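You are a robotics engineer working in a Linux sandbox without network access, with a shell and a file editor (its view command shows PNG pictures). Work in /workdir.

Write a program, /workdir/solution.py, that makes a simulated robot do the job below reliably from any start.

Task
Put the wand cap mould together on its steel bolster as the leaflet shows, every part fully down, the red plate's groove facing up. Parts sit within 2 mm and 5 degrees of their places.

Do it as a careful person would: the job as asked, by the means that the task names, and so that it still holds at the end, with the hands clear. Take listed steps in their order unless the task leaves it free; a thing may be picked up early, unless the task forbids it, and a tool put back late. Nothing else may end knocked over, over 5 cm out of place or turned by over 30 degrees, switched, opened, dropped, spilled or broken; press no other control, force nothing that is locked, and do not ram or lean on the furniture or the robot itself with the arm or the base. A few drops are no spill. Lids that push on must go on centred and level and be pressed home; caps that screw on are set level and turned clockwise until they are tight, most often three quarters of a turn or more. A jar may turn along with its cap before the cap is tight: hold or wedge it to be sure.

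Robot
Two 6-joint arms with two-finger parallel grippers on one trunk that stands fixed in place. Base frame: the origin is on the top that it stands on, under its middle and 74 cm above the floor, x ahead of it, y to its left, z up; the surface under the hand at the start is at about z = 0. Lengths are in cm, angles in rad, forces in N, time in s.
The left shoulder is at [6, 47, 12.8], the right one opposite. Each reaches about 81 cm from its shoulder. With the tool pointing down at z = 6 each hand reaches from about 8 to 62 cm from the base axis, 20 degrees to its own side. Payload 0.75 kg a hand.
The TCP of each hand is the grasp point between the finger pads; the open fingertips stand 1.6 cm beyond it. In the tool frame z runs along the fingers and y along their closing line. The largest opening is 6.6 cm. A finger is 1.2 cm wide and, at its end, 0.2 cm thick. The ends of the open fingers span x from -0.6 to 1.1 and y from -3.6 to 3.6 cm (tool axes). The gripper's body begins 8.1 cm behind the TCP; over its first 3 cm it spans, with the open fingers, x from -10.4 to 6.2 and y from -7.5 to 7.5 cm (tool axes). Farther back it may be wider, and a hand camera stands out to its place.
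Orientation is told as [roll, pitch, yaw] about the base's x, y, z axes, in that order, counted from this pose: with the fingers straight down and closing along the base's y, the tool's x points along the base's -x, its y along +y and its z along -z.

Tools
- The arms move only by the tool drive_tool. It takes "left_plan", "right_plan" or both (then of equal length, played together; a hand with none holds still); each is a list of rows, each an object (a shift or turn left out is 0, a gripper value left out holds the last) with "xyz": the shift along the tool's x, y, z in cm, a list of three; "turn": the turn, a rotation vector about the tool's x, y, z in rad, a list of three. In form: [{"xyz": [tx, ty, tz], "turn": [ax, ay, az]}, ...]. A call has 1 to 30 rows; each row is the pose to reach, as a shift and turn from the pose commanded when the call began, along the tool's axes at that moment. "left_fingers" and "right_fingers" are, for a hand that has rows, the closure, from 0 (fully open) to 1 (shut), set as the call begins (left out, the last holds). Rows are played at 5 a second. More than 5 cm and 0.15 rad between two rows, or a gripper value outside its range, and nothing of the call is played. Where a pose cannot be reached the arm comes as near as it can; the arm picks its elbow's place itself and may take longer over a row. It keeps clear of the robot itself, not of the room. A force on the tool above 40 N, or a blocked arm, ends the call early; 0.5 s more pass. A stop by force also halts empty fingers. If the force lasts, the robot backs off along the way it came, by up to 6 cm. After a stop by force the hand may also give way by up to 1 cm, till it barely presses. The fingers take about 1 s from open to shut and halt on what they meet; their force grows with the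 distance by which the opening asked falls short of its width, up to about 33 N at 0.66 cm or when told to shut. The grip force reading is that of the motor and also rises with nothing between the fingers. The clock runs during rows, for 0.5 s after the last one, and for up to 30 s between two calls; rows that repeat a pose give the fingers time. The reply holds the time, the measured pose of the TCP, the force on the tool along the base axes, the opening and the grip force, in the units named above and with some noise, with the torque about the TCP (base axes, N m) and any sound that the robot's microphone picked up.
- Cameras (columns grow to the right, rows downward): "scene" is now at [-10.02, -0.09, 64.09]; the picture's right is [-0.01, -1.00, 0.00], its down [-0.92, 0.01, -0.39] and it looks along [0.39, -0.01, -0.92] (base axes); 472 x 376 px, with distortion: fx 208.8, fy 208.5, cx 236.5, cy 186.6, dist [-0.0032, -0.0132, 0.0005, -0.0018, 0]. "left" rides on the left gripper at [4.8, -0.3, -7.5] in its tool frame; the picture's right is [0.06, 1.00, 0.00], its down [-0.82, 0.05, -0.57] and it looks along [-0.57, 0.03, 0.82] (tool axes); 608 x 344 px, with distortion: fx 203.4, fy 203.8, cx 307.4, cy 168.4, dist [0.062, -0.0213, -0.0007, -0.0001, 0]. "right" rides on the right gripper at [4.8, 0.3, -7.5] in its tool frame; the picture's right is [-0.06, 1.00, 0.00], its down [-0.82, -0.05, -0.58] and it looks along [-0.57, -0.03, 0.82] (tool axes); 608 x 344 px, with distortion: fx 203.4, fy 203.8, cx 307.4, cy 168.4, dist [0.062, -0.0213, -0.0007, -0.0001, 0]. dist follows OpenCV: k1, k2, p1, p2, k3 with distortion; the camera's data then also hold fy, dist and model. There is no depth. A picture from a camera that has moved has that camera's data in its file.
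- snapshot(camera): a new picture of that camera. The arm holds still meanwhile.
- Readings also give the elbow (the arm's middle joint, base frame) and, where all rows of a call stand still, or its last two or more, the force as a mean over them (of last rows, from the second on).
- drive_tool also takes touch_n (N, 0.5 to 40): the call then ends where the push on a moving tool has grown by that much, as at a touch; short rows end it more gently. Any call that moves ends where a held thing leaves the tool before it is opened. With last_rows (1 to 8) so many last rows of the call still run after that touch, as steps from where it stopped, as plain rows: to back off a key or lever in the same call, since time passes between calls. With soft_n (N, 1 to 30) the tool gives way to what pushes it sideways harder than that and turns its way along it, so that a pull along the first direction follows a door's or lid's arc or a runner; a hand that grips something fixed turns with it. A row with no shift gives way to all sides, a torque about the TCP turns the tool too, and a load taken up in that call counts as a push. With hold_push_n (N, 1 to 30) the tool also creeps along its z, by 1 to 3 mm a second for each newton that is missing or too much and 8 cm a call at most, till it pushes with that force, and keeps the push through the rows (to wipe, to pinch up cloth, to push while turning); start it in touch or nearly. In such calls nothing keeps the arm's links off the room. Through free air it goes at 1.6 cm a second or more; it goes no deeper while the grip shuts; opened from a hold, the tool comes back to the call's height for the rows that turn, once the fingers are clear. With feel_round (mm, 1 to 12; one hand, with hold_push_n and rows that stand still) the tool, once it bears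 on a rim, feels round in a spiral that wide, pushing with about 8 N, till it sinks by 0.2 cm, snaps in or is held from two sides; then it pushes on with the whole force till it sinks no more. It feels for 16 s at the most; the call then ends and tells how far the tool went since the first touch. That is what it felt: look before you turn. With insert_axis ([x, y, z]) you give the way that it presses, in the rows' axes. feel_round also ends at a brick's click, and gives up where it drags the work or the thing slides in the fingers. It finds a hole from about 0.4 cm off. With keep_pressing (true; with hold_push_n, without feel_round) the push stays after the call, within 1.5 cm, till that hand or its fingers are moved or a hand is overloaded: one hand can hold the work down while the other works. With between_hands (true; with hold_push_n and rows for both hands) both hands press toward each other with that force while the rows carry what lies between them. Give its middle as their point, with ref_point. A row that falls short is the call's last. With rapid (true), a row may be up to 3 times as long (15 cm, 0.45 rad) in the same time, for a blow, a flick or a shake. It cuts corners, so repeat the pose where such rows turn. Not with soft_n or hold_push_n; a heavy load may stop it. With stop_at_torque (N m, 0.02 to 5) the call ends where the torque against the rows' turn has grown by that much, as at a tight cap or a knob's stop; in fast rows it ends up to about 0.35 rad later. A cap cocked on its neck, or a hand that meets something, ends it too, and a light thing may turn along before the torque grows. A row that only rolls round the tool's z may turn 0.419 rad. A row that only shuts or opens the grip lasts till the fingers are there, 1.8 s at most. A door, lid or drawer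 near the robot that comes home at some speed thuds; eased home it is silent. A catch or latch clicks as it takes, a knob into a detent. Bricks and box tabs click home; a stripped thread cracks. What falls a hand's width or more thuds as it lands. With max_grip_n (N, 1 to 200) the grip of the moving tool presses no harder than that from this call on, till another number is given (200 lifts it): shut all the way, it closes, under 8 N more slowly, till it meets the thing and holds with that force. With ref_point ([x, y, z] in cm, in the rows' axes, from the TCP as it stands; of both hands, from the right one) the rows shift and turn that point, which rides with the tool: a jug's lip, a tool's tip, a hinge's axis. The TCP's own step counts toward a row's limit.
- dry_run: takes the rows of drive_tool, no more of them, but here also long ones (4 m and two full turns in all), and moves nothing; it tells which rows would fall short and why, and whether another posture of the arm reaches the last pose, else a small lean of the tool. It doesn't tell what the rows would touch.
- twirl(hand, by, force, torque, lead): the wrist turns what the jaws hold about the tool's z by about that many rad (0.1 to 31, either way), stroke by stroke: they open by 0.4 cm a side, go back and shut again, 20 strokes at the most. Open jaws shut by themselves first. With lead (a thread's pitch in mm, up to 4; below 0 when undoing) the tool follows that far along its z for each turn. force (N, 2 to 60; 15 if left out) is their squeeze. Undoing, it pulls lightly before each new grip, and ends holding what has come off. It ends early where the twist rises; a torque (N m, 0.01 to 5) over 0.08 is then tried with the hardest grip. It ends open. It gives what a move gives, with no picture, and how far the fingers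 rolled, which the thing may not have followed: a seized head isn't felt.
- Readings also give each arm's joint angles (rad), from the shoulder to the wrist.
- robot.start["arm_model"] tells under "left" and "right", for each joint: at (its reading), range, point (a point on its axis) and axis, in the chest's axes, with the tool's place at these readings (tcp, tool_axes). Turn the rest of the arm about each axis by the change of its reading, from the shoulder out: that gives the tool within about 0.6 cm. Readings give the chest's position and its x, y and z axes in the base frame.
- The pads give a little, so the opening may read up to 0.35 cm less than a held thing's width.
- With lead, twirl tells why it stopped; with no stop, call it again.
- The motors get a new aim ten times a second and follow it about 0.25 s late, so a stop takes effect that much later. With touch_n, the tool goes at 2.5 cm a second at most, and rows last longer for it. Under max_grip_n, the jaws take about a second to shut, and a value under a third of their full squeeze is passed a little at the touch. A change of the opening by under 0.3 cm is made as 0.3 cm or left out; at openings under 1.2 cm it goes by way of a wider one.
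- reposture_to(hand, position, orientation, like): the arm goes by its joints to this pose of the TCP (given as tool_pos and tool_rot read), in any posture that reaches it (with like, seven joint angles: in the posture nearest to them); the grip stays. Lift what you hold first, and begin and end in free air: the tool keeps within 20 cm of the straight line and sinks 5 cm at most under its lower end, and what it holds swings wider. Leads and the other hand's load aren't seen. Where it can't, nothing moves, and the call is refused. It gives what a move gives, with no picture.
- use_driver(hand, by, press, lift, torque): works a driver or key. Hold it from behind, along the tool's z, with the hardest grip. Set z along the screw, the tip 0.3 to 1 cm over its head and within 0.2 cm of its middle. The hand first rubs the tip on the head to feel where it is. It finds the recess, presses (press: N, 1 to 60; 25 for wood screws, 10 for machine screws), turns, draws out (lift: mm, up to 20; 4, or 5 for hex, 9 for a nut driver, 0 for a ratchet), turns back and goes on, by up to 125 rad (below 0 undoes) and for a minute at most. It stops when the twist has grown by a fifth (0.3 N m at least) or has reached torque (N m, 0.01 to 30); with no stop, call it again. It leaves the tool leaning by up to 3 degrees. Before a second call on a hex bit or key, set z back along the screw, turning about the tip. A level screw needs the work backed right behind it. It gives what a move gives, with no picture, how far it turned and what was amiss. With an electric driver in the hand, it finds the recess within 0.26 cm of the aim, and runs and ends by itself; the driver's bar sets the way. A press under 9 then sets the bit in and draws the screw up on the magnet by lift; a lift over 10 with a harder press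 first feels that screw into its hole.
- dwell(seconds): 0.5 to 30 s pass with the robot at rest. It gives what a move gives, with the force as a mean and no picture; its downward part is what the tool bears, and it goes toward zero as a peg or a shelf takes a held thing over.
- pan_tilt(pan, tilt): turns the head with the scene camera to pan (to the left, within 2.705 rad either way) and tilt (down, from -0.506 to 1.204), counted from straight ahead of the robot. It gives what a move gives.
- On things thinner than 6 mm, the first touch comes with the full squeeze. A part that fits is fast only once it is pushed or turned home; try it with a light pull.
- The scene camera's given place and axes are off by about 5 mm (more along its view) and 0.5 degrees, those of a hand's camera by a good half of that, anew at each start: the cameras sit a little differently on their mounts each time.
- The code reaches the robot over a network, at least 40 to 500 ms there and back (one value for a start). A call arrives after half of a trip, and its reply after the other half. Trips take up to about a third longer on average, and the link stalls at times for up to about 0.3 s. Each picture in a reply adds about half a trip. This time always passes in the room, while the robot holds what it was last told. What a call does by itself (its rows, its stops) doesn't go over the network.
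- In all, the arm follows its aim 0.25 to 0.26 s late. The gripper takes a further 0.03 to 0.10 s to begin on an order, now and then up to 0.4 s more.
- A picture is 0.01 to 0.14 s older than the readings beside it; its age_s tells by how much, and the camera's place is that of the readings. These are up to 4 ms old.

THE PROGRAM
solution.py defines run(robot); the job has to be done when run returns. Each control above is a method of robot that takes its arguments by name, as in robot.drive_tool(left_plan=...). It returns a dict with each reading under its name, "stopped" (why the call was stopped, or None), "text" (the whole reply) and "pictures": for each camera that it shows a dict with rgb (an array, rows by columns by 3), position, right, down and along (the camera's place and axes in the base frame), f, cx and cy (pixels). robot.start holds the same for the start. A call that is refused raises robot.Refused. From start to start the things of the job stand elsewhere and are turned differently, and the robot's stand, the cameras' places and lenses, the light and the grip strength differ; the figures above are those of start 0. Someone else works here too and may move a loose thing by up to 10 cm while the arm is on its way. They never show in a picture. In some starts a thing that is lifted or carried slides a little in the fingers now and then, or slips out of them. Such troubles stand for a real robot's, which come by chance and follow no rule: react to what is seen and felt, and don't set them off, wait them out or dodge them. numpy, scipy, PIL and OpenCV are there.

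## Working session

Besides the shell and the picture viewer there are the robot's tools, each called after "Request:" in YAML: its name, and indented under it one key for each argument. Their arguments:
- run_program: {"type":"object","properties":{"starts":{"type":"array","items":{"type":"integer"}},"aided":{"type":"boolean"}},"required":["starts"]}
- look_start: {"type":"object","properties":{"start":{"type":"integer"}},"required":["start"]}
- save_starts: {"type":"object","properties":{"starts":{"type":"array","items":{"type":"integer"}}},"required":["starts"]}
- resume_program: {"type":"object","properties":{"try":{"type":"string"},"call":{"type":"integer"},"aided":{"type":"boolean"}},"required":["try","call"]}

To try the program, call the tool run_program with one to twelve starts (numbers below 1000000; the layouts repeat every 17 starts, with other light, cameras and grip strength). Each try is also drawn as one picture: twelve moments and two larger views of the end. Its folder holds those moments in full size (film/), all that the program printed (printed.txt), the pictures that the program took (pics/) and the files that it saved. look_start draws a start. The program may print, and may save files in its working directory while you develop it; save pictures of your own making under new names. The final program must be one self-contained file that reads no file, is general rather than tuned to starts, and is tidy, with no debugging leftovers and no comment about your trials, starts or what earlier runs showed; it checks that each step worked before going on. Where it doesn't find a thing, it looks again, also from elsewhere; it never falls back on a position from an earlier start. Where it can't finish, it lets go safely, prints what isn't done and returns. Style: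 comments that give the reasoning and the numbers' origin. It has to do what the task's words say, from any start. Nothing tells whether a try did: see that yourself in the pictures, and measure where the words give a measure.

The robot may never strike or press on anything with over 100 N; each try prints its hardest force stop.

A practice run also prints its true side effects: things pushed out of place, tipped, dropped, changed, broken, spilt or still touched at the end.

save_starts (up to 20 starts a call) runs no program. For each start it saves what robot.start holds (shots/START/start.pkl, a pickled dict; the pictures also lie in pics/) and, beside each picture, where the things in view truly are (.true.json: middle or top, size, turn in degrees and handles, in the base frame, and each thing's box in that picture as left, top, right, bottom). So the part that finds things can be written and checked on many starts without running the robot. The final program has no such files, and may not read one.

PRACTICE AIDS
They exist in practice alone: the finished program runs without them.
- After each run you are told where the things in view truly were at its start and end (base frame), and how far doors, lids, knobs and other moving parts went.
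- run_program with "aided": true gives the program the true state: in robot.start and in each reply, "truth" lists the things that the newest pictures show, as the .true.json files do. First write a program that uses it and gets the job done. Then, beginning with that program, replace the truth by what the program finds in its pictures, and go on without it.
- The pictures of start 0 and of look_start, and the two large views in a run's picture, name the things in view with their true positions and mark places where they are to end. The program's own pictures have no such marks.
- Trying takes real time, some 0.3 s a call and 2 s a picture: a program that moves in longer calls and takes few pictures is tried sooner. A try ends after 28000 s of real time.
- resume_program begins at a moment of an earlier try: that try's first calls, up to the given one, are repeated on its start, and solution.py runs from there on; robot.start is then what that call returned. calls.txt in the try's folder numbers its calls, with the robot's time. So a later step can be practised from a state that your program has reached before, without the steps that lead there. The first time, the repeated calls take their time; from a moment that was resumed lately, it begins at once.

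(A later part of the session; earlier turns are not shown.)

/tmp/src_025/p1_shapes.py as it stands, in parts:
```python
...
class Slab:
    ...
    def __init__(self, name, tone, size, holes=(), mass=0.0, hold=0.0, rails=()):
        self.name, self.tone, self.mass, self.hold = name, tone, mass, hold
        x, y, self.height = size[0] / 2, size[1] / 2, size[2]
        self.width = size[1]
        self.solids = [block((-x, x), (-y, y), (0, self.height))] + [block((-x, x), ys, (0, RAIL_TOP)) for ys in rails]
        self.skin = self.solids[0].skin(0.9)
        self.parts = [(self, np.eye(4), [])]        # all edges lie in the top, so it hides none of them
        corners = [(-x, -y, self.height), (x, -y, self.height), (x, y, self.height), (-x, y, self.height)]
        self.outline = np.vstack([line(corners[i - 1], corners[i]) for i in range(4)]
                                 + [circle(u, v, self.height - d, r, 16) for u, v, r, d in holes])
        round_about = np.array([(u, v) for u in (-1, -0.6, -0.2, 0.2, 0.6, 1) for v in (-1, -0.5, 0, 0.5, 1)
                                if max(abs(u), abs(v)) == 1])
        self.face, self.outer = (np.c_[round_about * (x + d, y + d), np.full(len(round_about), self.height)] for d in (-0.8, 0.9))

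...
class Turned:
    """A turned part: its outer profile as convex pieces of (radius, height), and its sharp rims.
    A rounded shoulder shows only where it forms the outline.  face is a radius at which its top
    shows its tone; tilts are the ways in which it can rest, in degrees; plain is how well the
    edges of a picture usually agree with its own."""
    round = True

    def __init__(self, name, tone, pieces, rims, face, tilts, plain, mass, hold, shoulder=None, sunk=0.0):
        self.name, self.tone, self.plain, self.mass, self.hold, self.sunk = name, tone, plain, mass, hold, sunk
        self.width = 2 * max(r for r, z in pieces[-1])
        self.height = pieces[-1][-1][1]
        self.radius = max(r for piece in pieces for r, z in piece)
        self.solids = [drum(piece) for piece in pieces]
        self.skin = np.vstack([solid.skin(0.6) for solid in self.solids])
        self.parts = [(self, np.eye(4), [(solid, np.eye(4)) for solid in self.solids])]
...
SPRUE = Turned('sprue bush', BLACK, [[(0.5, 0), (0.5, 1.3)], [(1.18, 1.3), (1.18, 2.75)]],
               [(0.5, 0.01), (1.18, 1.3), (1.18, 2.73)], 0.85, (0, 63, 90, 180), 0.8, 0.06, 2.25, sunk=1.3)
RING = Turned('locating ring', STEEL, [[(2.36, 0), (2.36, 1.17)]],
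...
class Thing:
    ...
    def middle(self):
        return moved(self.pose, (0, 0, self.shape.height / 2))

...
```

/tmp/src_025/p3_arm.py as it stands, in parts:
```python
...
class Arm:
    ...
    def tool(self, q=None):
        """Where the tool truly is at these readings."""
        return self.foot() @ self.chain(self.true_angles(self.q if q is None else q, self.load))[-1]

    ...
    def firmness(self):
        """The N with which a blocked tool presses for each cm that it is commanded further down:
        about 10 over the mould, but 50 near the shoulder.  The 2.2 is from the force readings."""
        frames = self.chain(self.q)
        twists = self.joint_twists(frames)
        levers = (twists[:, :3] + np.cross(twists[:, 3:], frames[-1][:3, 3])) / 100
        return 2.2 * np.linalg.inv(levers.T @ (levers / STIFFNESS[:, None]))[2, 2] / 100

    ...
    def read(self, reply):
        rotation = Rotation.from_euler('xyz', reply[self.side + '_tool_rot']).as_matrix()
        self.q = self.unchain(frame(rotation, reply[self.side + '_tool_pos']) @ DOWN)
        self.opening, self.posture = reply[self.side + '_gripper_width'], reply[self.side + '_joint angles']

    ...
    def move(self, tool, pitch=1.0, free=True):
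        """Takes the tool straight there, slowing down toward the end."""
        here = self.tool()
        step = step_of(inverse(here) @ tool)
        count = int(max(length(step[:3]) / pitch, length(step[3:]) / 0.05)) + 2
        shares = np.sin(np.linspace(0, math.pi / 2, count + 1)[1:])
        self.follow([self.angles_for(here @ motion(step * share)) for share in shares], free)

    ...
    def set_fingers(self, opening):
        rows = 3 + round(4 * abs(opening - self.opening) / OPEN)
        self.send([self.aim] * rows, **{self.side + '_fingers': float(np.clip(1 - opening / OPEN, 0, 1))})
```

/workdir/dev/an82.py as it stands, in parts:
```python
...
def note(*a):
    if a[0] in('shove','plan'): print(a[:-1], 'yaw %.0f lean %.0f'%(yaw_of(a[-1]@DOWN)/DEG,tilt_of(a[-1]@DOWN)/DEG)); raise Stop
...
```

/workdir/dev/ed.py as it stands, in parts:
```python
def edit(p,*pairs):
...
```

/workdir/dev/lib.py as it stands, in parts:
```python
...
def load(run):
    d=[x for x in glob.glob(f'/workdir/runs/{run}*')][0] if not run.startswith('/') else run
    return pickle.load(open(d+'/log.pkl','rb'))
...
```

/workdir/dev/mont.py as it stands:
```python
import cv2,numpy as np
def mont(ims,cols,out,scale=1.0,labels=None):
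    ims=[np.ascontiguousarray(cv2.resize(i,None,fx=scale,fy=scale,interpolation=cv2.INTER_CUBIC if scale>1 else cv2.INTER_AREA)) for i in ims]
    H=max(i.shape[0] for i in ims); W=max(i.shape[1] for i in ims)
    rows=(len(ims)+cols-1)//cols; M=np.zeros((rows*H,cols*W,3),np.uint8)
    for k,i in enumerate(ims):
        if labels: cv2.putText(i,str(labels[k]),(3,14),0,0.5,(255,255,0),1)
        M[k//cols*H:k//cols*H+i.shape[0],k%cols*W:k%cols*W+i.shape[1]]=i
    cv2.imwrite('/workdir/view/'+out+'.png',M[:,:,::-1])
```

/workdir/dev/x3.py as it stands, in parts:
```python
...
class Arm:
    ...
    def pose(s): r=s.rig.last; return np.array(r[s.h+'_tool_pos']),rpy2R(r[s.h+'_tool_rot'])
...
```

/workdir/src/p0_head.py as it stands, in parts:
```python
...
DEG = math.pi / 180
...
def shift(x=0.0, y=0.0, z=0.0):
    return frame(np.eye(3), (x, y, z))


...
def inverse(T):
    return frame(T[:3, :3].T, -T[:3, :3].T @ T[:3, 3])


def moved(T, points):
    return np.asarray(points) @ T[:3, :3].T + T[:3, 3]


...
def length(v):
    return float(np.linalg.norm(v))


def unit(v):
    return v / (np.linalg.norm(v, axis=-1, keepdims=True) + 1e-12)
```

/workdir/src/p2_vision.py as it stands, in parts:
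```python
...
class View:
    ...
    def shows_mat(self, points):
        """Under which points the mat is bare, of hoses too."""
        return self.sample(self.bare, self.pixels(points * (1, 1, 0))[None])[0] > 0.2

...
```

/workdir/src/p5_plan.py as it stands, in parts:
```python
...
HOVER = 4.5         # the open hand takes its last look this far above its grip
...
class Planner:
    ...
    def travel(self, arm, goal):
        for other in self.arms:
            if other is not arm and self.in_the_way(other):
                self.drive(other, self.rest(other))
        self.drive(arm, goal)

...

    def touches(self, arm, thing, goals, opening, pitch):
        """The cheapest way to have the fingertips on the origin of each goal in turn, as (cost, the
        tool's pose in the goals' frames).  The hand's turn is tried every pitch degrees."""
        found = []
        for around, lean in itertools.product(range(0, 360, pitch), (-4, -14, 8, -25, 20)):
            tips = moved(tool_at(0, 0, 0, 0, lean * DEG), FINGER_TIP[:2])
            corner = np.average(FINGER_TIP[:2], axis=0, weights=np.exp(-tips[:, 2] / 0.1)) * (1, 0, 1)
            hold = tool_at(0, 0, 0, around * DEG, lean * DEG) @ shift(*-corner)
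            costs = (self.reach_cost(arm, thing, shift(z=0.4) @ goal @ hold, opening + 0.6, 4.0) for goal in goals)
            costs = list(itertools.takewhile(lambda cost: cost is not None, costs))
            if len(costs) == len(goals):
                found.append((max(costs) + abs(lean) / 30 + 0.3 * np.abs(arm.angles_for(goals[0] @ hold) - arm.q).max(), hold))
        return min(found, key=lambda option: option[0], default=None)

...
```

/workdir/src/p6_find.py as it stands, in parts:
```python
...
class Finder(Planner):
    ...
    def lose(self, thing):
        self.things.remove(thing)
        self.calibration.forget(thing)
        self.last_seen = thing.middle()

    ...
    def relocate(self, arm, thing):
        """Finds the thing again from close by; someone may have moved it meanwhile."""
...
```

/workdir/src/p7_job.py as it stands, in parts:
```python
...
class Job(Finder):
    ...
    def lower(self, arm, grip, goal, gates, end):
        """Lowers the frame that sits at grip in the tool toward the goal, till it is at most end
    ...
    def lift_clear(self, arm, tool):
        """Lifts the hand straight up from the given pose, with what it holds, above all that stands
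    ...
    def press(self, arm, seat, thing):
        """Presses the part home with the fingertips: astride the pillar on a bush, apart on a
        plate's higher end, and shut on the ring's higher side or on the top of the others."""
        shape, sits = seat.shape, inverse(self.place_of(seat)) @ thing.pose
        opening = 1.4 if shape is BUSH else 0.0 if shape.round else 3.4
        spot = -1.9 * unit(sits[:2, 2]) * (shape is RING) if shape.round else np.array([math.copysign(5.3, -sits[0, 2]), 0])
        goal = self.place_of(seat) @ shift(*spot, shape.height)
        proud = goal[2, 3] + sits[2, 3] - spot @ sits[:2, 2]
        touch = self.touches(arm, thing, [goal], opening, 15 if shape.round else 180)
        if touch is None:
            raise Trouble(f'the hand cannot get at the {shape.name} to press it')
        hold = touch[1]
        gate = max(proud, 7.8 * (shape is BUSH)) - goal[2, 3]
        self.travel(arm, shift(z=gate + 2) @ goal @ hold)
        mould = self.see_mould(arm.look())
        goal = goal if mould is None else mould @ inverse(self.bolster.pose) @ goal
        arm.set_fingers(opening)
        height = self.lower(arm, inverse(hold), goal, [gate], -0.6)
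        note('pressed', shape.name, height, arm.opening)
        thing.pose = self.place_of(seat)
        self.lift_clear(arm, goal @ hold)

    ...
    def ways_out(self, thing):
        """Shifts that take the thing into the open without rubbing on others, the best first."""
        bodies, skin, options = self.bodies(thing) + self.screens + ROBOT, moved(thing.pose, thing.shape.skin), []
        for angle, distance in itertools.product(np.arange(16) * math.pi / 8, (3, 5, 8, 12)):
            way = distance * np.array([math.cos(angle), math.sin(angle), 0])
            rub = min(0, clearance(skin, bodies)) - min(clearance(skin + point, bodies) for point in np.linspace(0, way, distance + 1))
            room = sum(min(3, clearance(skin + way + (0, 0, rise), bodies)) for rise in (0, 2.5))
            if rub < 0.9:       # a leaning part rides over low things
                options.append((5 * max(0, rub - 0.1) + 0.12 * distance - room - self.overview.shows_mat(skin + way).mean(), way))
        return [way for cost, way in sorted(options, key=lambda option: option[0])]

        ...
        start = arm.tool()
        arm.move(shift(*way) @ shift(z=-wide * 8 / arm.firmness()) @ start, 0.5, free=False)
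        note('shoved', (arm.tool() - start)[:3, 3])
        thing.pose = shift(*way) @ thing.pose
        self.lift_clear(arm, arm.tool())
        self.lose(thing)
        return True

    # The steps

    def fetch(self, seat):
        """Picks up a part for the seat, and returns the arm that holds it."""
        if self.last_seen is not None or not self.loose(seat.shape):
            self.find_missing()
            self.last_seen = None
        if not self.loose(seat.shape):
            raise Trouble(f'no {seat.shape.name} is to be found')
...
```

Request:
resume_program:
  try: "025_start85"
  call: 467
  aided: true

```text
start 85: the program ran to its end; ended at 1238 s after 214 calls; force stops 0; side effects: none; picture: runs/029_start85/film.png
truly, at the start (base frame, cm): mould bolster middle [32.4, 2.8, 1.2], turned -89.0 degrees; gold stripper plate middle [34.8, 36.0, 2.1], turned 0.0 degrees; silver cavity plate middle [22.6, -4.7, 1.1], turned -97.0 degrees; red runner plate middle [34.8, 44.5, 2.1], turned 0.0 degrees; blue top plate middle [34.8, 27.5, 2.3], turned 0.0 degrees; core pin middle [15.6, -8.9, 2.3], turned -10.0 degrees; core pin middle [43.0, -14.4, 2.3], turned 23.0 degrees; core pin middle [8.6, -27.7, 2.3], turned -112.0 degrees; core pin middle [18.3, -22.5, 2.3], turned -127.0 degrees; guide pillar middle [36.8, -14.5, 4.1], turned -90.0 degrees; guide bush middle [36.8, -24.9, 1.7], turned -90.0 degrees; guide pillar middle [36.8, -19.7, 4.1], turned -90.0 degrees; guide bush middle [41.8, 3.5, 1.1], turned 3.0 degrees; sprue bush middle [24.1, -36.6, 1.4], turned -138.0 degrees; locating ring middle [37.7, -45.0, 0.6], turned -167.0 degrees; plate board middle [34.8, 31.7, 0.8], turned -90.0 degrees
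truly, at the end (base frame, cm): mould bolster middle [32.4, 2.8, 1.2], turned -89.0 degrees; gold stripper plate middle [32.4, 2.8, 2.9], turned 91.0 degrees; silver cavity plate middle [22.6, -4.7, 1.1], turned -97.0 degrees; red runner plate middle [34.8, 44.5, 2.1], turned 0.0 degrees; blue top plate middle [34.8, 27.5, 2.3], turned 0.0 degrees; core pin middle [32.3, 6.7, 3.1], turned -80.0 degrees; core pin middle [32.4, 4.1, 3.1], turned 175.0 degrees; core pin middle [32.5, -1.1, 3.1], turned 179.0 degrees; core pin middle [32.4, 1.5, 3.1], turned 87.0 degrees; guide pillar middle [32.2, 9.6, 4.3], turned 63.0 degrees; guide bush middle [36.8, -24.9, 1.7], turned -90.0 degrees; guide pillar middle [32.6, -4.0, 4.3], turned 18.0 degrees; guide bush middle [41.8, 3.5, 1.1], turned 3.0 degrees; sprue bush middle [24.1, -36.6, 1.4], turned -138.0 degrees; locating ring middle [37.7, -45.0, 0.6], turned -167.0 degrees; blue hose plug middle [47.1, 50.2, 0.7], turned 180.0 degrees
gold plate: the gold plate had no room for the fingers, and was pushed into the open
gold plate: the gold plate had no room for the fingers, and was pushed into the open
gold plate: the gold plate had no room for the fingers, and was pushed into the open
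RESULT gold plate True
real 347 s, cpu 79 s
```

Request:
resume_program:
  try: "025_start88"
  call: 1053
  aided: true

```text
start 88: the program ran to its end; ended at 2523 s after 189 calls; force stops 0; side effects: none; picture: runs/030_start88/film.png
truly, at the start (base frame, cm): mould bolster middle [31.1, 2.5, 1.2], turned -114.0 degrees; gold stripper plate middle [33.9, 36.1, 2.1], turned -3.0 degrees; silver cavity plate middle [33.0, 19.1, 2.7], turned -3.0 degrees; red runner plate middle [34.3, 44.6, 2.1], turned -3.0 degrees; blue top plate middle [33.4, 27.6, 2.3], turned -3.0 degrees; core pin middle [44.2, -38.1, 2.3], turned 23.0 degrees; core pin middle [54.2, -22.8, 2.3], turned 13.0 degrees; core pin middle [16.8, -33.6, 2.3], turned -94.0 degrees; core pin middle [21.4, -23.5, 2.3], turned -18.0 degrees; guide pillar middle [36.8, -14.5, 4.1], turned -90.0 degrees; guide bush middle [36.8, -24.9, 1.7], turned -90.0 degrees; guide pillar middle [36.8, -19.7, 4.1], turned -90.0 degrees; guide bush middle [44.6, -23.4, 1.1], turned 92.0 degrees; sprue bush middle [11.0, -28.6, 1.4], turned 8.0 degrees; locating ring middle [38.6, -45.9, 0.6], turned 119.0 degrees; core rack middle [33.8, -25.3, 0.7], turned -90.0 degrees
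truly, at the end (base frame, cm): mould bolster middle [31.1, 2.5, 1.2], turned -114.0 degrees; gold stripper plate middle [31.1, 2.5, 2.9], turned 66.0 degrees; silver cavity plate middle [31.1, 2.5, 4.5], turned 66.0 degrees; red runner plate middle [31.2, 2.5, 6.1], turned -114.0 degrees; blue top plate middle [33.4, 27.7, 2.3], turned -3.0 degrees; guide pillar middle [33.9, 8.7, 4.3], turned -177.0 degrees; guide pillar middle [28.3, -3.7, 4.3], turned -128.0 degrees; sprue bush middle [11.0, -28.6, 1.4], turned 8.0 degrees; locating ring middle [38.6, -45.9, 0.6], turned 119.0 degrees; blue hose plug middle [47.1, 50.2, 0.7], turned 180.0 degrees; black hose plug middle [47.1, -45.7, 0.7], turned 0.0 degrees; plate board middle [33.6, 31.9, 0.8], turned -93.0 degrees; blue hose plug middle [51.5, 50.2, 0.7], turned -180.0 degrees; black hose plug middle [51.5, -45.7, 0.7], turned 0.0 degrees; blue air hose middle [49.3, 39.0, 0.4]; core rack middle [33.8, -25.3, 0.7], turned -90.0 degrees
red plate: the red plate had no room for the fingers, and was pushed into the open
red plate: the red plate had no room for the fingers, and was pushed into the open
red plate: the red plate had no room for the fingers, and was pushed into the open
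RESULT red plate True
real 422 s, cpu 76 s
```

Request:
resume_program:
  try: "025_start83"
  call: 968
  aided: true

```text
start 83: the program ran to its end; ended at 2550 s after 419 calls; force stops 0; side effects: none; picture: runs/031_start83/film.png
truly, at the start (base frame, cm): mould bolster middle [29.1, 3.7, 1.2], turned -92.0 degrees; gold stripper plate middle [34.8, 36.0, 2.1], turned 0.0 degrees; silver cavity plate middle [41.3, 10.2, 2.0], turned 94.0 degrees; red runner plate middle [34.8, 44.5, 2.1], turned 0.0 degrees; blue top plate middle [34.8, 27.5, 2.3], turned 0.0 degrees; core pin middle [35.9, -44.0, 2.3], turned -177.0 degrees; core pin middle [44.1, -5.5, 2.3], turned 115.0 degrees; core pin middle [23.4, -31.6, 2.3], turned -162.0 degrees; core pin middle [15.6, -36.7, 2.3], turned -69.0 degrees; guide pillar middle [36.8, -14.5, 4.1], turned -90.0 degrees; guide bush middle [36.8, -24.9, 1.7], turned -90.0 degrees; guide pillar middle [36.8, -19.7, 4.1], turned -90.0 degrees; guide bush middle [36.5, -5.6, 1.1], turned 93.0 degrees; sprue bush middle [13.0, -30.4, 1.4], turned 130.0 degrees; locating ring middle [35.2, -37.7, 2.0], turned -166.0 degrees; plate board middle [34.8, 31.7, 0.8], turned -90.0 degrees
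truly, at the end (base frame, cm): mould bolster middle [29.1, 3.7, 1.2], turned -92.0 degrees; gold stripper plate middle [29.1, 3.7, 2.9], turned 88.0 degrees; silver cavity plate middle [29.1, 3.7, 4.5], turned 88.0 degrees; red runner plate middle [29.1, 3.7, 6.1], turned 88.0 degrees; blue top plate middle [29.1, 3.8, 7.3], turned 88.0 degrees; guide pillar middle [29.3, 10.5, 4.3], turned 113.0 degrees; sprue bush middle [19.9, 16.1, 1.4], turned 146.0 degrees; locating ring middle [35.2, -37.7, 2.0], turned -166.0 degrees; blue hose plug middle [47.1, 50.2, 0.7], turned 180.0 degrees; black hose plug middle [47.1, -45.7, 0.7], turned 0.0 degrees; plate board middle [34.8, 31.7, 0.8], turned -90.0 degrees; blue hose plug middle [51.5, 50.2, 0.7], turned -180.0 degrees; black hose plug middle [51.5, -45.7, 0.7], turned 0.0 degrees; blue air hose middle [49.3, 39.1, 0.4]; core rack middle [33.8, -25.3, 0.7], turned -90.0 degrees; blue hose plug middle [55.6, 50.2, 0.7], turned 180.0 degrees
sprue bush: the sprue bush had no room for the fingers, and was pushed into the open
sprue bush: the sprue bush had no room for the fingers, and was pushed into the open
sprue bush: the sprue bush had no room for the fingers, and was pushed into the open
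sprue bush: the sprue bush had no room for the fingers, and was pushed into the open
sprue bush: the sprue bush had no room for the fingers, and was pushed into the open
sprue bush: the sprue bush had no room for the fingers, and was pushed into the open
sprue bush: the sprue bush had no room for the fingers, and was pushed into the open
sprue bush: the sprue bush had no room for the fingers, and was pushed into the open
sprue bush: the sprue bush had no room for the fingers, and was pushed into the open
sprue bush: the sprue bush had no room for the fingers, and was pushed into the open
RESULT sprue bush False
real 736 s, cpu 185 s
```

```bash
cd /workdir; export OMP_NUM_THREADS=1; for r in 028 029 030 031; do echo == $r; python dev/show.py $r 0 500 -cal -guess -lower -mould -grip -slid -seat | grep -v scene | cut -c1-150 | head -19; done; python dev/show.py 029 25 42 | grep lower
```

```text
== 028
20 scan silver plate 1.43 @[37.5  2.   3.5]t0
30 fit examine silver plate @[40.15  1.22 -0.14]t0 0.66 [ 0.84  2.53 -3.64  0.47  0.08 -1.61] 715
33 shove silver plate left [40.02  1.28  2.2 ] [ 2.77 -1.15  0.  ] -0.20 @[ 0.23 -0.23  1.82]t160
37 fit pre silver plate @[40.2   1.23 -0.12]t1 0.91 [ 0.04  0.18 -0.12  0.25 -0.49 -0.37] 0.91
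49 shoved [ 2.81 -1.47 -0.01]
51 trouble the silver plate had no room for the fingers, and was pushed into the open
58 scan silver plate 1.38 @[38.   1.5  3.5]t0
68 fit examine silver plate @[40.71  0.8  -0.12]t0 0.54 [ 0.88  2.53 -3.62  0.15  0.3  -1.57] 717
74 shove silver plate left [40.56  0.77  2.2 ] [2.12 2.12 0.  ] -0.20 @[0.   0.33 1.65]t166
77 fit pre silver plate @[40.53  0.78  0.07]t1 0.88 [-0.01 -0.03  0.07 -1.3  -0.56  0.16] 0.88
91 shoved [ 1.2   0.76 -0.02]
93 trouble the silver plate had no room for the fingers, and was pushed into the open
100 scan silver plate 1.45 @[38.5  2.   3.5]t0
110 fit examine silver plate @[41.42  1.18 -0.14]t0 0.60 [ 0.94  2.62 -3.64  0.41  0.27 -1.8 ] 712
116 plan silver plate left @[41.25  1.16  0.  ]t0 @[-0.64  0.    2.39]t168
119 fit pre silver plate @[41.29  1.12 -0.02]t1 0.94 [ 0.05  0.03 -0.02 -0.82 -0.29  0.07] 0.94
126 reached [-0.03 -0.04 -0.08]
127 fit pre silver plate @[41.27  1.12 -0.09]t1 0.88 [-0.01 -0.02 -0.07 -0.23  0.24 -0.  ] 0.88
128 shut silver plate 5.36
== 029
11 scan gold plate 1.44 @[29.5  6.5  0.8]t0
24 fit examine gold plate @[27.46  5.38  2.38]t2 0.92 [ 0.88 -2.18  1.58  2.09  0.18 -0.23] 703
27 shove gold plate left [27.42  5.37  3.38] [-12.   0.   0.] -0.20 @[0.14 0.14 1.66]t176
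30 fit pre gold plate @[27.5   5.39  2.34]t4 0.90 [-0.01  0.04 -0.04  2.01  0.22  0.05] 0.90
46 shoved [-12.02  -0.1   -0.56]
48 trouble the gold plate had no room for the fingers, and was pushed into the open
55 scan gold plate 1.47 @[29.5  6.   0.8]t0
68 fit examine gold plate @[27.28  5.25  2.35]t2 0.91 [ 0.77 -2.17  1.55  1.61  0.05 -0.67] 708
71 shove gold plate left [27.25  5.25  3.35] [-12.   0.   0.] -0.20 @[0.14 0.14 1.66]t176
74 fit pre gold plate @[27.34  5.25  2.34]t4 0.93 [-0.    0.06 -0.01  2.62  0.27 -0.02] 0.93
87 shoved [-11.93  -0.07  -0.57]
89 trouble the gold plate had no room for the fingers, and was pushed into the open
96 scan gold plate 1.47 @[29.   6.   0.8]t0
109 fit examine gold plate @[27.29  5.13  2.31]t2 0.91 [ 0.83 -2.04  1.51  1.89  0.16  0.22] 711
112 shove gold plate left [27.26  5.13  3.31] [-12.   0.   0.] -0.20 @[0.14 0.14 1.66]t176
115 fit pre gold plate @[27.33  5.15  2.31]t4 0.92 [-0.02  0.04  0.    2.54  0.12 -0.  ] 0.92
132 shoved [-11.95   0.02  -0.64]
134 trouble the gold plate had no room for the fingers, and was pushed into the open
141 scan gold plate 1.46 @[29.   6.   0.8]t0
== 030
11 scan red plate 1.27 @[30.5 15.   0.8]t0
21 fit examine red plate @[30.91 14.24  1.74]t21 0.82 [ 0.3   0.62  0.94 21.06 -0.81 -0.64] 534
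24 shove red plate left [30.66 14.49  2.67] [-8.49 -8.49  0.  ] -0.20 @[0.14 0.14 1.66]t176
27 fit pre red plate @[30.9  14.23  1.73]t21 0.86 [ 0.01 -0.01 -0.01 -0.43 -0.01 -0.17] 0.86
39 shoved [-8.56 -8.55 -0.49]
41 trouble the red plate had no room for the fingers, and was pushed into the open
48 scan red plate 1.00 @[29.5 14.   0.8]t0
60 fit examine red plate @[29.83 13.15  1.73]t21 0.80 [-0.05  0.7   0.93 20.6   4.97  0.5 ] 533
63 shove red plate left [29.53 13.34  2.66] [-8.49 -8.49  0.  ] -0.20 @[ 0.14 -0.14  1.66]t176
66 fit pre red plate @[29.81 13.14  1.67]t22 0.86 [ 0.02 -0.03 -0.05  0.44  0.42 -0.13] 0.86
78 shoved [-8.36 -8.58 -0.39]
80 trouble the red plate had no room for the fingers, and was pushed into the open
87 scan red plate 1.01 @[27.5 13.   3.5]t0
98 fit examine red plate @[29.79 13.13  1.72]t21 0.82 [-1.5   1.36 -1.78 20.99  4.57  1.08] 534
104 shove red plate left [29.49 13.34  2.65] [-8.49 -8.49  0.  ] -0.20 @[0.   0.2  1.66]t176
107 fit pre red plate @[29.82 13.15  1.63]t21 0.88 [-0.03 -0.03 -0.09 -0.2   0.2  -0.13] 0.88
119 shoved [-8.47 -8.49 -0.59]
121 trouble the red plate had no room for the fingers, and was pushed into the open
129 scan red plate 0.71 @[25.5 12.5  6.5]t0
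== 031
21 shove sprue bush right [27.22 -7.38  1.05] [-5.  0.  0.] -0.20 @[0.   0.39 1.7 ]t172
24 fit pre sprue bush @[25.53 -7.31  2.79]t180 0.84 [ 0.    0.06 -0.08 -0.14  0.06  0.44] 0.97
37 shoved [-4.84  0.04  0.01]
39 trouble the sprue bush had no room for the fingers, and was pushed into the open
60 shove sprue bush right [21.7  -8.77  1.06] [-1.15  2.77  0.  ] -0.20 @[0.14 0.14 1.66]t176
63 fit pre sprue bush @[21.   -7.24  2.71]t180 0.76 [ 0.06 -0.01  0.   -0.11 -0.09  0.09] 1.10
73 shoved [-1.07  2.68 -0.01]
75 trouble the sprue bush had no room for the fingers, and was pushed into the open
92 shove sprue bush right [19.93 -6.41  1.05] [0. 3. 0.] -0.20 @[0.   0.2  1.66]t176
95 fit pre sprue bush @[19.89 -4.73  2.69]t180 0.78 [ 0.04  0.01  0.01 -0.18  0.03 -0.12] 1.02
107 shoved [0.11 2.92 0.05]
109 trouble the sprue bush had no room for the fingers, and was pushed into the open
135 shove sprue bush right [20.04 -3.45  1.08] [0. 3. 0.] -0.20 @[0.2  0.   1.66]t176
138 fit pre sprue bush @[20.15 -1.93  2.73]t180 0.79 [-0.11 -0.16  0.   -0.04 -0.   -0.  ] 1.12
150 shoved [ 0.09  2.96 -0.  ]
152 trouble the sprue bush had no room for the fingers, and was pushed into the open
172 shove sprue bush left [20.16 -0.81  1.06] [0. 3. 0.] -0.20 @[ 0.14 -0.14  1.66]t176
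179 fit pre sprue bush @[20.29  0.64  2.66]t180 0.71 [-0.13 -0.23  0.05 -0.03 -0.02  0.06] 1.08
192 shoved [0.06 2.84 0.25]
31 lower [0.01 0.1  4.38] 0
32 lower [-0.06 -0.04  3.54] 0.06
33 lower [ 0.01 -0.1   2.72] 0.08
34 lower [0.04 0.   1.64] -0.18
35 lower [-0.    0.05  0.95] 0.03
36 lower [-0.06  0.16  0.4 ] -0.17
37 lower [ 0.03 -0.01  0.4 ] 0.04
38 lower [0.14 0.03 0.13] 0.03
39 lower [0.14 0.02 0.11] 0.02
40 lower [0.14 0.02 0.1 ] 0.03
41 lower [0.13 0.03 0.1 ] 0.04
42 lower [0.1  0.01 0.1 ] 0.34
```

```bash
cd /workdir; export OMP_NUM_THREADS=1; cat > dev/an83.py <<'EOF'
exec(open('/workdir/dev/lib.py').read())
for run in sys.argv[1:]:
    log,notes=load(run)
    for n in notes:
        if n[1]=='shoved':
            s=[m for m in notes if m[1]=='shove' and m[0]<n[0]][-1]; side=s[3]
            for i in range(n[0]-5,n[0]+2):
                r=log[i][2]
                if side+'_ft_force' in r: print(run,i,np.round(r[side+'_tool_pos'],2),r[side+'_ft_force'],r[side+'_gripper_width'],len(log[i][1].get(side+'_plan',())))
            name={'silver plate':'silver cavity plate','gold plate':'gold stripper plate','red plate':'red runner plate'}.get(s[2],s[2])
            def tr(rng):
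                for i in rng:
                    for t in log[i][2].get('truth') or ():
                        if t['name']==name: return t['centre'],t['tilt'],t['yaw']
            print('   truth',tr(range(n[0],0,-1)),'->',tr(range(n[0],len(log))))
EOF
python dev/an83.py 028 029 030
```

```text
028 44 [40.3   2.63  3.68] [-1.1, 0.1, 3.9] 0.0 3
028 45 [40.27  2.65  3.44] [0.5, -2.8, 8.2] 0.0 3
028 46 [40.38  2.54  3.44] [0.9, -3.1, 11.2] 0.0 3
028 47 [40.43  2.46  3.42] [-0.5, 0.5, 10.5] 0.0 3
028 48 [40.42  2.47  3.42] [2.8, -5.7, 16.3] 0.0 2
028 49 [43.19  1.01  3.39] [-12.2, 14.4, 4.6] 0.0 10
028 50 [43.42  0.96  6.72] [0.2, 1.0, -7.2] 0.0 9
   truth None -> ([31.9, 2.4, 5.9], 179, -90.0)
028 86 [40.22  2.97  3.2 ] [2.5, -3.0, 4.8] 0.0 2
028 87 [40.27  2.9   3.17] [0.6, -0.6, 10.2] 0.0 2
028 88 [40.3   2.79  3.16] [3.5, -3.1, 11.7] 0.0 3
028 89 [40.33  2.72  3.15] [6.6, -5.3, 17.0] 0.0 2
028 90 [40.36  2.68  3.15] [4.7, -4.3, 18.9] 0.0 3
028 91 [41.45  3.41  3.08] [1.9, -11.6, 11.2] 0.0 10
028 92 [42.39  4.24  5.64] [-0.4, 0.5, -7.0] 0.0 8
   truth None -> ([31.9, 2.4, 5.9], 179, -90.0)
029 41 [27.92  5.69  4.88] [2.5, -0.7, 3.9] 0.0 2
029 42 [27.89  5.67  4.88] [4.3, -2.5, 11.8] 0.0 3
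029 43 [27.89  5.59  4.88] [5.5, -2.3, 16.5] 0.0 2
029 44 [27.88  5.55  4.88] [5.0, -3.2, 18.9] 0.0 2
029 45 [16.35  5.44  4.2 ] [4.7, -12.9, -2.5] 0.0 22
029 46 [15.87  5.43  4.25] [4.7, -13.7, -2.2] 0.0 6
029 47 [15.88  5.47  7.18] [0.1, 0.3, -7.4] 0.0 9
   truth ([27.5, 5.4, 2.9], 3, 90.0) -> ([27.5, 5.4, 2.9], 3, 90.0)
029 82 [27.61  5.5   4.89] [0.7, -2.5, 4.8] 0.0 3
029 83 [27.61  5.5   4.87] [2.7, -6.0, 15.1] 0.0 3
029 84 [27.62  5.47  4.87] [0.8, -3.8, 17.2] 0.0 2
029 85 [27.64  5.43  4.85] [0.8, -2.6, 20.4] 0.0 2
029 86 [16.23  5.38  4.23] [3.4, -11.6, -2.2] 0.0 22
029 87 [15.71  5.34  4.21] [4.2, -14.4, -3.3] 0.0 6
029 88 [15.62  5.31  7.24] [-0.9, 0.6, -7.6] 0.0 9
   truth ([27.5, 5.3, 2.9], 3, 91.0) -> ([27.5, 5.3, 2.9], 3, 91.0)
029 127 [27.56  5.33  4.87] [4.9, -12.5, 10.9] 0.0 3
029 128 [27.56  5.34  4.86] [2.2, -8.1, 14.0] 0.0 3
029 129 [27.56  5.34  4.86] [1.2, -5.2, 17.7] 0.0 3
029 130 [27.56  5.35  4.86] [1.6, -4.7, 19.6] 0.0 2
029 131 [16.06  5.38  4.2 ] [4.0, -13.6, -2.0] 0.0 22
029 132 [15.61  5.36  4.15] [3.8, -12.3, -2.7] 0.0 6
029 133 [15.48  5.52  7.04] [-0.3, -0.6, -7.9] 0.0 9
   truth ([27.0, 5.4, 2.8], 3, 91.0) -> ([27.0, 5.4, 2.8], 3, 91.0)
030 34 [30.56 15.7   4.31] [0.0, 0.4, 4.3] 0.0 3
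030 35 [30.57 15.59  4.22] [0.7, 1.0, 9.6] 0.0 3
030 36 [30.58 15.57  4.21] [-0.2, 1.3, 16.2] 0.0 2
030 37 [30.6  15.55  4.2 ] [-1.0, 0.9, 21.8] 0.0 3
030 38 [22.75  7.45  3.67] [-5.7, 11.5, 0.1] 0.0 22
030 39 [22.28  7.05  3.67] [-3.6, 10.7, -0.5] 0.0 6
030 40 [22.27  6.92  6.91] [0.6, -1.9, -7.1] 0.0 9
   truth ([29.2, 13.4, 2.2], 21, 45.0) -> ([29.2, 13.4, 2.2], 21, 45.0)
030 73 [29.57 14.22  4.39] [-3.1, 2.2, 2.5] 0.0 3
030 74 [29.6  14.19  4.31] [1.9, -4.1, 11.7] 0.0 2
030 75 [29.6  14.19  4.3 ] [4.1, -4.7, 16.8] 0.0 3
030 76 [29.59 14.19  4.3 ] [2.1, -0.9, 20.8] 0.0 3
030 77 [21.81  6.04  3.89] [-4.4, 12.7, 0.0] 0.0 22
030 78 [21.44  5.62  3.87] [-3.2, 13.2, -1.2] 0.0 6
030 79 [21.32  5.45  7.57] [0.7, -0.3, -7.0] 0.0 10
   truth ([29.1, 13.4, 2.2], 21, 45.0) -> ([29.1, 13.4, 2.2], 21, 45.0)
030 114 [29.36 14.6   4.32] [0.9, -1.8, 4.6] 0.0 2
030 115 [29.38 14.55  4.16] [-0.1, -0.6, 9.4] 0.0 2
030 116 [29.38 14.55  4.14] [-1.3, 1.8, 16.0] 0.0 3
030 117 [29.38 14.53  4.13] [0.0, 2.4, 20.2] 0.0 3
030 118 [21.56  6.49  3.57] [-3.2, 11.8, 0.4] 0.0 22
030 119 [21.16  6.07  3.53] [-4.0, 12.6, 0.0] 0.0 6
030 120 [21.14  5.99  7.34] [-0.3, -0.3, -7.1] 0.0 10
   truth ([28.6, 12.6, 2.1], 21, 52.0) -> ([28.6, 12.6, 2.1], 21, 52.0)
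```

```bash
cd /workdir; cat > /tmp/e2.py <<'EOF'
exec(open('/workdir/dev/ed.py').read())
edit('src/p1_shapes.py',
 ("0.85, (0, 63, 90, 180)", "0.85, (0, 90, 63, 180)"),
 ("""    shows its tone; tilts are the ways in which it can rest, in degrees; plain is how well the
    edges of a picture usually agree with its own.\"\"\"
    round = True
""", """    shows its tone; tilts are the ways in which it can rest, in degrees, upright and lying first;
    plain is how well the edges of a picture usually agree with its own.\"\"\"
    round, hooks = True, [(0, 0)]
"""),
 ("        self.width = size[1]\n", """        self.width = size[1]
        self.hooks = [(u, v) for u, v, r, d in holes if r > 0.6]       # the holes that take a fingertip
"""))
edit('src/p5_plan.py',
 ("def touches(self, arm, thing, goals, opening, pitch):", "def touches(self, arm, thing, goals, opening, turns, leans=(-4, -14, 8, -25, 20)):"),
 ("tool's pose in the goals' frames).  The hand's turn is tried every pitch degrees.", "tool's pose in the goals' frames).  The hand's turns and leans are in degrees."),
 ("itertools.product(range(0, 360, pitch), (-4, -14, 8, -25, 20))", "itertools.product(turns, leans)"))
edit('src/p7_job.py',
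 ("opening, 15 if shape.round else 180)\n", "opening, range(0, 360, 15 if shape.round else 180))\n"),
 (("            if rub < 0.9: ", "    # The steps"), '''            far_out = abs(thing.middle()[0] + way[0] - 27)
            if rub < 0.9:       # a leaning part rides over low things
                cost = 5 * max(0, rub - 0.1) + 0.2 * distance + 0.05 * far_out - room - self.overview.shows_mat(skin + way).mean()
                options.append((cost, way))
        return [way for cost, way in sorted(options, key=lambda option: option[0])]

    def shove(self, thing):
        """Moves a part along the table with the shut fingertips, and says whether there was a way.
        A small part is pushed from behind.  A wide one would slide away under them, so they lean
        and hook a corner into one of its holes."""
        def spot_for(way, share):
            if wide:
                hook = min(shape.hooks, key=lambda hook: length(thing.pose[:3, :2] @ hook - unit(way)))
                return moved(thing.pose, (*hook, shape.height))
            skin = moved(thing.pose, shape.skin) - thing.middle()
            height = share * skin[:, 2].max()
            return thing.middle() + (0, 0, height) - unit(way) * (0.5 - (skin[skin[:, 2] > height] @ unit(way)).min())

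        shape, wide = thing.shape, thing.shape.width > 4
        arms = sorted(self.arms, key=lambda arm: length((arm.shoulder - thing.pose)[:2, 3]))
        for way, share, arm in itertools.product(self.ways_out(thing), (0,) if wide else (-0.2, 0.5), arms):
            spots = spot_for(way, share) + np.linspace(0, way, round(length(way) / 2) + 1)
            # The fingers' flat sides are steep enough not to ride out of a hole.
            turns = math.atan2(way[1], way[0]) / DEG + (np.array([-120, -90, -60, 60, 90, 120]) if wide else np.arange(0, 360, 45))
            touch = self.touches(arm, thing, [shift(*spot - (0, 0, 0.3)) for spot in spots], 0.0, turns,
                                 (-22, 22) if wide else (-4, -22, 22))
            if touch:
                break
        else:
            return False
        hold = touch[1]
        note('shove', shape.name, arm.side, spots[0], way, share, hold)
        self.travel(arm, shift(*spots[0] + (0, 0, HOVER)) @ hold)
        self.relocate(arm, thing)
        arm.set_fingers(0)
        self.lower(arm, inverse(hold), shift(*spot_for(way, share)), [0.0 if wide else 1.0], -0.6 if wide else 0.1)
        start = arm.tool()
        arm.move(shift(*way) @ shift(z=-wide * 4 / arm.firmness()) @ start, 0.5, free=False)
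        note('shoved', (arm.tool() - start)[:3, 3])
        thing.pose = shift(*way) @ thing.pose
        self.lift_clear(arm, arm.tool())
        self.lose(thing)
        return True

'''))
EOF
python /tmp/e2.py; export OMP_NUM_THREADS=1; python dev/an82.py;  python dev/build.py dev exp_resume
```

```text
025_start81 sprue bush [ 16.13  -26.408   1.162] 90.02978014604271
('shove', 'sprue bush', 'right', array([ 17.43 , -26.408,   1.752]), array([-3.,  0.,  0.]), 0.5) yaw -0 lean 4
cpu 1.6931749960000002
025_start83 sprue bush [25.572 -7.346  1.352] 179.93634716338676
('shove', 'sprue bush', 'right', array([26.277, -6.642,  2.039]), array([-2.121, -2.121,  0.   ]), 0.5) yaw -90 lean 22
cpu 10.924556496000001
025_start84 silver plate [40.148  1.218  0.98 ] 0.3781202779071994
('shove', 'silver plate', 'left', array([40.111, -0.083,  2.078]), array([ 2.772, -1.148,  0.   ]), 0) yaw -83 lean 22
cpu 1.4697821199999996
025_start85 gold plate [27.491  5.393  2.867] 2.401393217264781
('shove', 'gold plate', 'left', array([27.47 ,  6.692,  3.37 ]), array([-8.485,  8.485,  0.   ]), 0) yaw 15 lean 22
cpu 2.203611813000002
025_start88 red plate [30.809 14.379  2.238] 21.23835077825328
('shove', 'red plate', 'left', array([25.95 ,  9.627,  2.788]), array([-2.121, -2.121,  0.   ]), 0) yaw -15 lean 22
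cpu 1.9718233130000016
025_start88 guide bush [ 42.265 -17.47    1.055] 0.028509253278955513
('plan', 'guide bush', 'right', array([[  1.   ,   0.   ,  -0.   ,  42.265],
       [ -0.   ,   1.   ,   0.   , -17.471],
       [  0.   ,  -0.   ,   1.   ,  -0.015],
       [  0.   ,   0.   ,   0.   ,   1.   ]])) yaw 178 lean 12
cpu 3.6905943139999984
2215 lines
```

Request:
resume_program:
  try: "025_start84"
  call: 831
  aided: true

```text
start 84: the program ran to its end; ended at 2048 s after 128 calls; force stops 0; side effects: none; picture: runs/032_start84/film.png
truly, at the start (base frame, cm): mould bolster middle [31.8, 2.3, 1.2], turned -90.0 degrees; gold stripper plate middle [34.8, 36.0, 2.1], turned 0.0 degrees; silver cavity plate middle [42.0, 1.8, 1.1], turned -85.0 degrees; red runner plate middle [34.8, 44.5, 2.1], turned 0.0 degrees; blue top plate middle [34.8, 27.5, 2.3], turned 0.0 degrees; core pin middle [27.4, -45.7, 0.9], turned 179.0 degrees; core pin middle [23.8, 11.0, 2.3], turned 60.0 degrees; core pin middle [22.9, -22.0, 2.3], turned 148.0 degrees; core pin middle [16.6, -21.0, 2.3], turned -15.0 degrees; guide pillar middle [36.8, -14.5, 4.1], turned -90.0 degrees; guide bush middle [36.8, -24.9, 1.7], turned -90.0 degrees; guide pillar middle [36.8, -19.7, 4.1], turned -90.0 degrees; guide bush middle [44.1, -41.0, 1.1], turned 23.0 degrees; sprue bush middle [11.9, -26.7, 1.4], turned -100.0 degrees; locating ring middle [43.6, -24.8, 0.6], turned -93.0 degrees; core rack middle [33.8, -25.3, 0.7], turned -90.0 degrees
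truly, at the end (base frame, cm): mould bolster middle [31.8, 2.3, 1.2], turned -90.0 degrees; gold stripper plate middle [31.8, 2.3, 2.9], turned 90.0 degrees; silver cavity plate middle [31.7, 2.4, 4.5], turned -90.0 degrees; red runner plate middle [34.8, 44.5, 2.1], turned 0.0 degrees; blue top plate middle [34.8, 27.5, 2.3], turned 0.0 degrees; core pin middle [31.8, -1.6, 3.1], turned -20.0 degrees; core pin middle [31.8, 6.2, 3.1], turned -1.0 degrees; core pin middle [31.8, 3.6, 3.1], turned -4.0 degrees; core pin middle [31.8, 1.0, 3.1], turned -135.0 degrees; guide pillar middle [31.8, 9.1, 4.3], turned 72.0 degrees; guide bush middle [36.8, -24.9, 1.7], turned -90.0 degrees; guide pillar middle [31.8, -4.5, 4.3], turned 0.0 degrees; guide bush middle [44.1, -41.0, 1.1], turned 23.0 degrees; sprue bush middle [11.9, -26.7, 1.4], turned -100.0 degrees; locating ring middle [43.6, -24.8, 0.6], turned -93.0 degrees; black hose plug middle [47.1, -45.7, 0.7], turned 0.0 degrees
silver plate: the silver plate had no room for the fingers, and was pushed into the open
RESULT silver plate True
real 262 s, cpu 52 s
```

Request:
resume_program:
  try: "025_start85"
  call: 467
  aided: true

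```text
start 85: the program ran to its end; ended at 1116 s after 164 calls; force stops 0; side effects: none; picture: runs/033_start85/film.png
truly, at the start (base frame, cm): mould bolster middle [32.4, 2.8, 1.2], turned -89.0 degrees; gold stripper plate middle [34.8, 36.0, 2.1], turned 0.0 degrees; silver cavity plate middle [22.6, -4.7, 1.1], turned -97.0 degrees; red runner plate middle [34.8, 44.5, 2.1], turned 0.0 degrees; blue top plate middle [34.8, 27.5, 2.3], turned 0.0 degrees; core pin middle [15.6, -8.9, 2.3], turned -10.0 degrees; core pin middle [43.0, -14.4, 2.3], turned 23.0 degrees; core pin middle [8.6, -27.7, 2.3], turned -112.0 degrees; core pin middle [18.3, -22.5, 2.3], turned -127.0 degrees; guide pillar middle [36.8, -14.5, 4.1], turned -90.0 degrees; guide bush middle [36.8, -24.9, 1.7], turned -90.0 degrees; guide pillar middle [36.8, -19.7, 4.1], turned -90.0 degrees; guide bush middle [41.8, 3.5, 1.1], turned 3.0 degrees; sprue bush middle [24.1, -36.6, 1.4], turned -138.0 degrees; locating ring middle [37.7, -45.0, 0.6], turned -167.0 degrees; plate board middle [34.8, 31.7, 0.8], turned -90.0 degrees
truly, at the end (base frame, cm): mould bolster middle [32.4, 2.8, 1.2], turned -89.0 degrees; gold stripper plate middle [32.4, 2.8, 2.9], turned 91.0 degrees; silver cavity plate middle [22.6, -4.7, 1.1], turned -97.0 degrees; red runner plate middle [34.8, 44.4, 2.1], turned 0.0 degrees; blue top plate middle [34.8, 27.4, 2.3], turned 0.0 degrees; core pin middle [32.3, 6.7, 3.1], turned -80.0 degrees; core pin middle [32.4, 4.1, 3.1], turned 175.0 degrees; core pin middle [32.5, -1.1, 3.1], turned 178.0 degrees; core pin middle [32.4, 1.5, 3.1], turned 87.0 degrees; guide pillar middle [32.2, 9.6, 4.3], turned 62.0 degrees; guide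 bush middle [36.8, -24.9, 1.7], turned -90.0 degrees; guide pillar middle [32.6, -4.0, 4.3], turned 16.0 degrees; guide bush middle [41.8, 3.5, 1.1], turned 3.0 degrees; sprue bush middle [24.1, -36.6, 1.4], turned -138.0 degrees; locating ring middle [37.7, -45.0, 0.6], turned -167.0 degrees; blue hose plug middle [47.1, 50.2, 0.7], turned 180.0 degrees
gold plate: the gold plate had no room for the fingers, and was pushed into the open
gold plate: the gold plate had no room for the fingers, and was pushed into the open
RESULT gold plate True
real 267 s, cpu 51 s
```

Request:
resume_program:
  try: "025_start88"
  call: 1053
  aided: true

```text
start 88: the program ran to its end; ended at 2419 s after 151 calls; force stops 0; side effects: none; picture: runs/034_start88/film.png
truly, at the start (base frame, cm): mould bolster middle [31.1, 2.5, 1.2], turned -114.0 degrees; gold stripper plate middle [33.9, 36.1, 2.1], turned -3.0 degrees; silver cavity plate middle [33.0, 19.1, 2.7], turned -3.0 degrees; red runner plate middle [34.3, 44.6, 2.1], turned -3.0 degrees; blue top plate middle [33.4, 27.6, 2.3], turned -3.0 degrees; core pin middle [44.2, -38.1, 2.3], turned 23.0 degrees; core pin middle [54.2, -22.8, 2.3], turned 13.0 degrees; core pin middle [16.8, -33.6, 2.3], turned -94.0 degrees; core pin middle [21.4, -23.5, 2.3], turned -18.0 degrees; guide pillar middle [36.8, -14.5, 4.1], turned -90.0 degrees; guide bush middle [36.8, -24.9, 1.7], turned -90.0 degrees; guide pillar middle [36.8, -19.7, 4.1], turned -90.0 degrees; guide bush middle [44.6, -23.4, 1.1], turned 92.0 degrees; sprue bush middle [11.0, -28.6, 1.4], turned 8.0 degrees; locating ring middle [38.6, -45.9, 0.6], turned 119.0 degrees; core rack middle [33.8, -25.3, 0.7], turned -90.0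 degrees
truly, at the end (base frame, cm): mould bolster middle [31.1, 2.5, 1.2], turned -114.0 degrees; gold stripper plate middle [31.1, 2.5, 2.9], turned 66.0 degrees; silver cavity plate middle [31.1, 2.5, 4.5], turned 66.0 degrees; red runner plate middle [31.0, 2.5, 6.1], turned -114.0 degrees; blue top plate middle [33.4, 27.6, 2.3], turned -3.0 degrees; guide pillar middle [33.9, 8.7, 4.3], turned -176.0 degrees; guide pillar middle [28.3, -3.7, 4.3], turned -128.0 degrees; sprue bush middle [11.0, -28.6, 1.4], turned 8.0 degrees; locating ring middle [38.6, -45.9, 0.6], turned 119.0 degrees; blue hose plug middle [47.1, 50.2, 0.7], turned 180.0 degrees; black hose plug middle [47.1, -45.7, 0.7], turned 0.0 degrees; plate board middle [33.7, 31.9, 0.8], turned -93.0 degrees; blue hose plug middle [51.5, 50.2, 0.7], turned -180.0 degrees; black hose plug middle [51.5, -45.7, 0.7], turned 0.0 degrees; blue air hose middle [49.3, 39.0, 0.4]; core rack middle [33.8, -25.3, 0.7], turned -90.0 degrees
red plate: the red plate had no room for the fingers, and was pushed into the open
red plate: the red plate had no room for the fingers, and was pushed into the open
RESULT red plate True
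real 265 s, cpu 52 s
```

Request:
resume_program:
  try: "025_start83"
  call: 968
  aided: true

```text
start 83: the program ran to its end; ended at 2281 s after 310 calls; force stops 0; side effects: none; picture: runs/035_start83/film.png
truly, at the start (base frame, cm): mould bolster middle [29.1, 3.7, 1.2], turned -92.0 degrees; gold stripper plate middle [34.8, 36.0, 2.1], turned 0.0 degrees; silver cavity plate middle [41.3, 10.2, 2.0], turned 94.0 degrees; red runner plate middle [34.8, 44.5, 2.1], turned 0.0 degrees; blue top plate middle [34.8, 27.5, 2.3], turned 0.0 degrees; core pin middle [35.9, -44.0, 2.3], turned -177.0 degrees; core pin middle [44.1, -5.5, 2.3], turned 115.0 degrees; core pin middle [23.4, -31.6, 2.3], turned -162.0 degrees; core pin middle [15.6, -36.7, 2.3], turned -69.0 degrees; guide pillar middle [36.8, -14.5, 4.1], turned -90.0 degrees; guide bush middle [36.8, -24.9, 1.7], turned -90.0 degrees; guide pillar middle [36.8, -19.7, 4.1], turned -90.0 degrees; guide bush middle [36.5, -5.6, 1.1], turned 93.0 degrees; sprue bush middle [13.0, -30.4, 1.4], turned 130.0 degrees; locating ring middle [35.2, -37.7, 2.0], turned -166.0 degrees; plate board middle [34.8, 31.7, 0.8], turned -90.0 degrees
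truly, at the end (base frame, cm): mould bolster middle [29.1, 3.7, 1.2], turned -92.0 degrees; gold stripper plate middle [29.1, 3.7, 2.9], turned 88.0 degrees; silver cavity plate middle [29.1, 3.7, 4.5], turned 88.0 degrees; red runner plate middle [29.1, 3.7, 6.1], turned 88.0 degrees; blue top plate middle [29.1, 3.8, 7.3], turned 88.0 degrees; sprue bush middle [22.8, -13.7, 1.4], turned -147.0 degrees; locating ring middle [35.2, -37.7, 2.0], turned -166.0 degrees; blue hose plug middle [47.1, 50.2, 0.7], turned 180.0 degrees; black hose plug middle [47.1, -45.7, 0.7], turned 0.0 degrees; plate board middle [34.8, 31.7, 0.8], turned -90.0 degrees; blue hose plug middle [51.5, 50.2, 0.7], turned -180.0 degrees; black hose plug middle [51.5, -45.7, 0.7], turned 0.0 degrees; blue air hose middle [49.3, 39.1, 0.4]; blue hose plug middle [55.6, 50.2, 0.7], turned 180.0 degrees; core rack middle [33.8, -25.3, 0.7], turned -90.0 degrees; black hose plug middle [55.6, -45.7, 0.7], turned 0.0 degrees
sprue bush: the sprue bush had no room for the fingers, and was pushed into the open
sprue bush: no grip takes the sprue bush where it has to go
sprue bush: the sprue bush had no room for the fingers, and was pushed into the open
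sprue bush: the sprue bush had no room for the fingers, and was pushed into the open
sprue bush: the sprue bush had no room for the fingers, and was pushed into the open
sprue bush: the sprue bush does not lie as it seemed to
sprue bush: the sprue bush had no room for the fingers, and was pushed into the open
sprue bush: the sprue bush had no room for the fingers, and was pushed into the open
sprue bush: no grip takes the sprue bush where it has to go
sprue bush: the sprue bush had no room for the fingers, and was pushed into the open
RESULT sprue bush False
real 476 s, cpu 138 s
```

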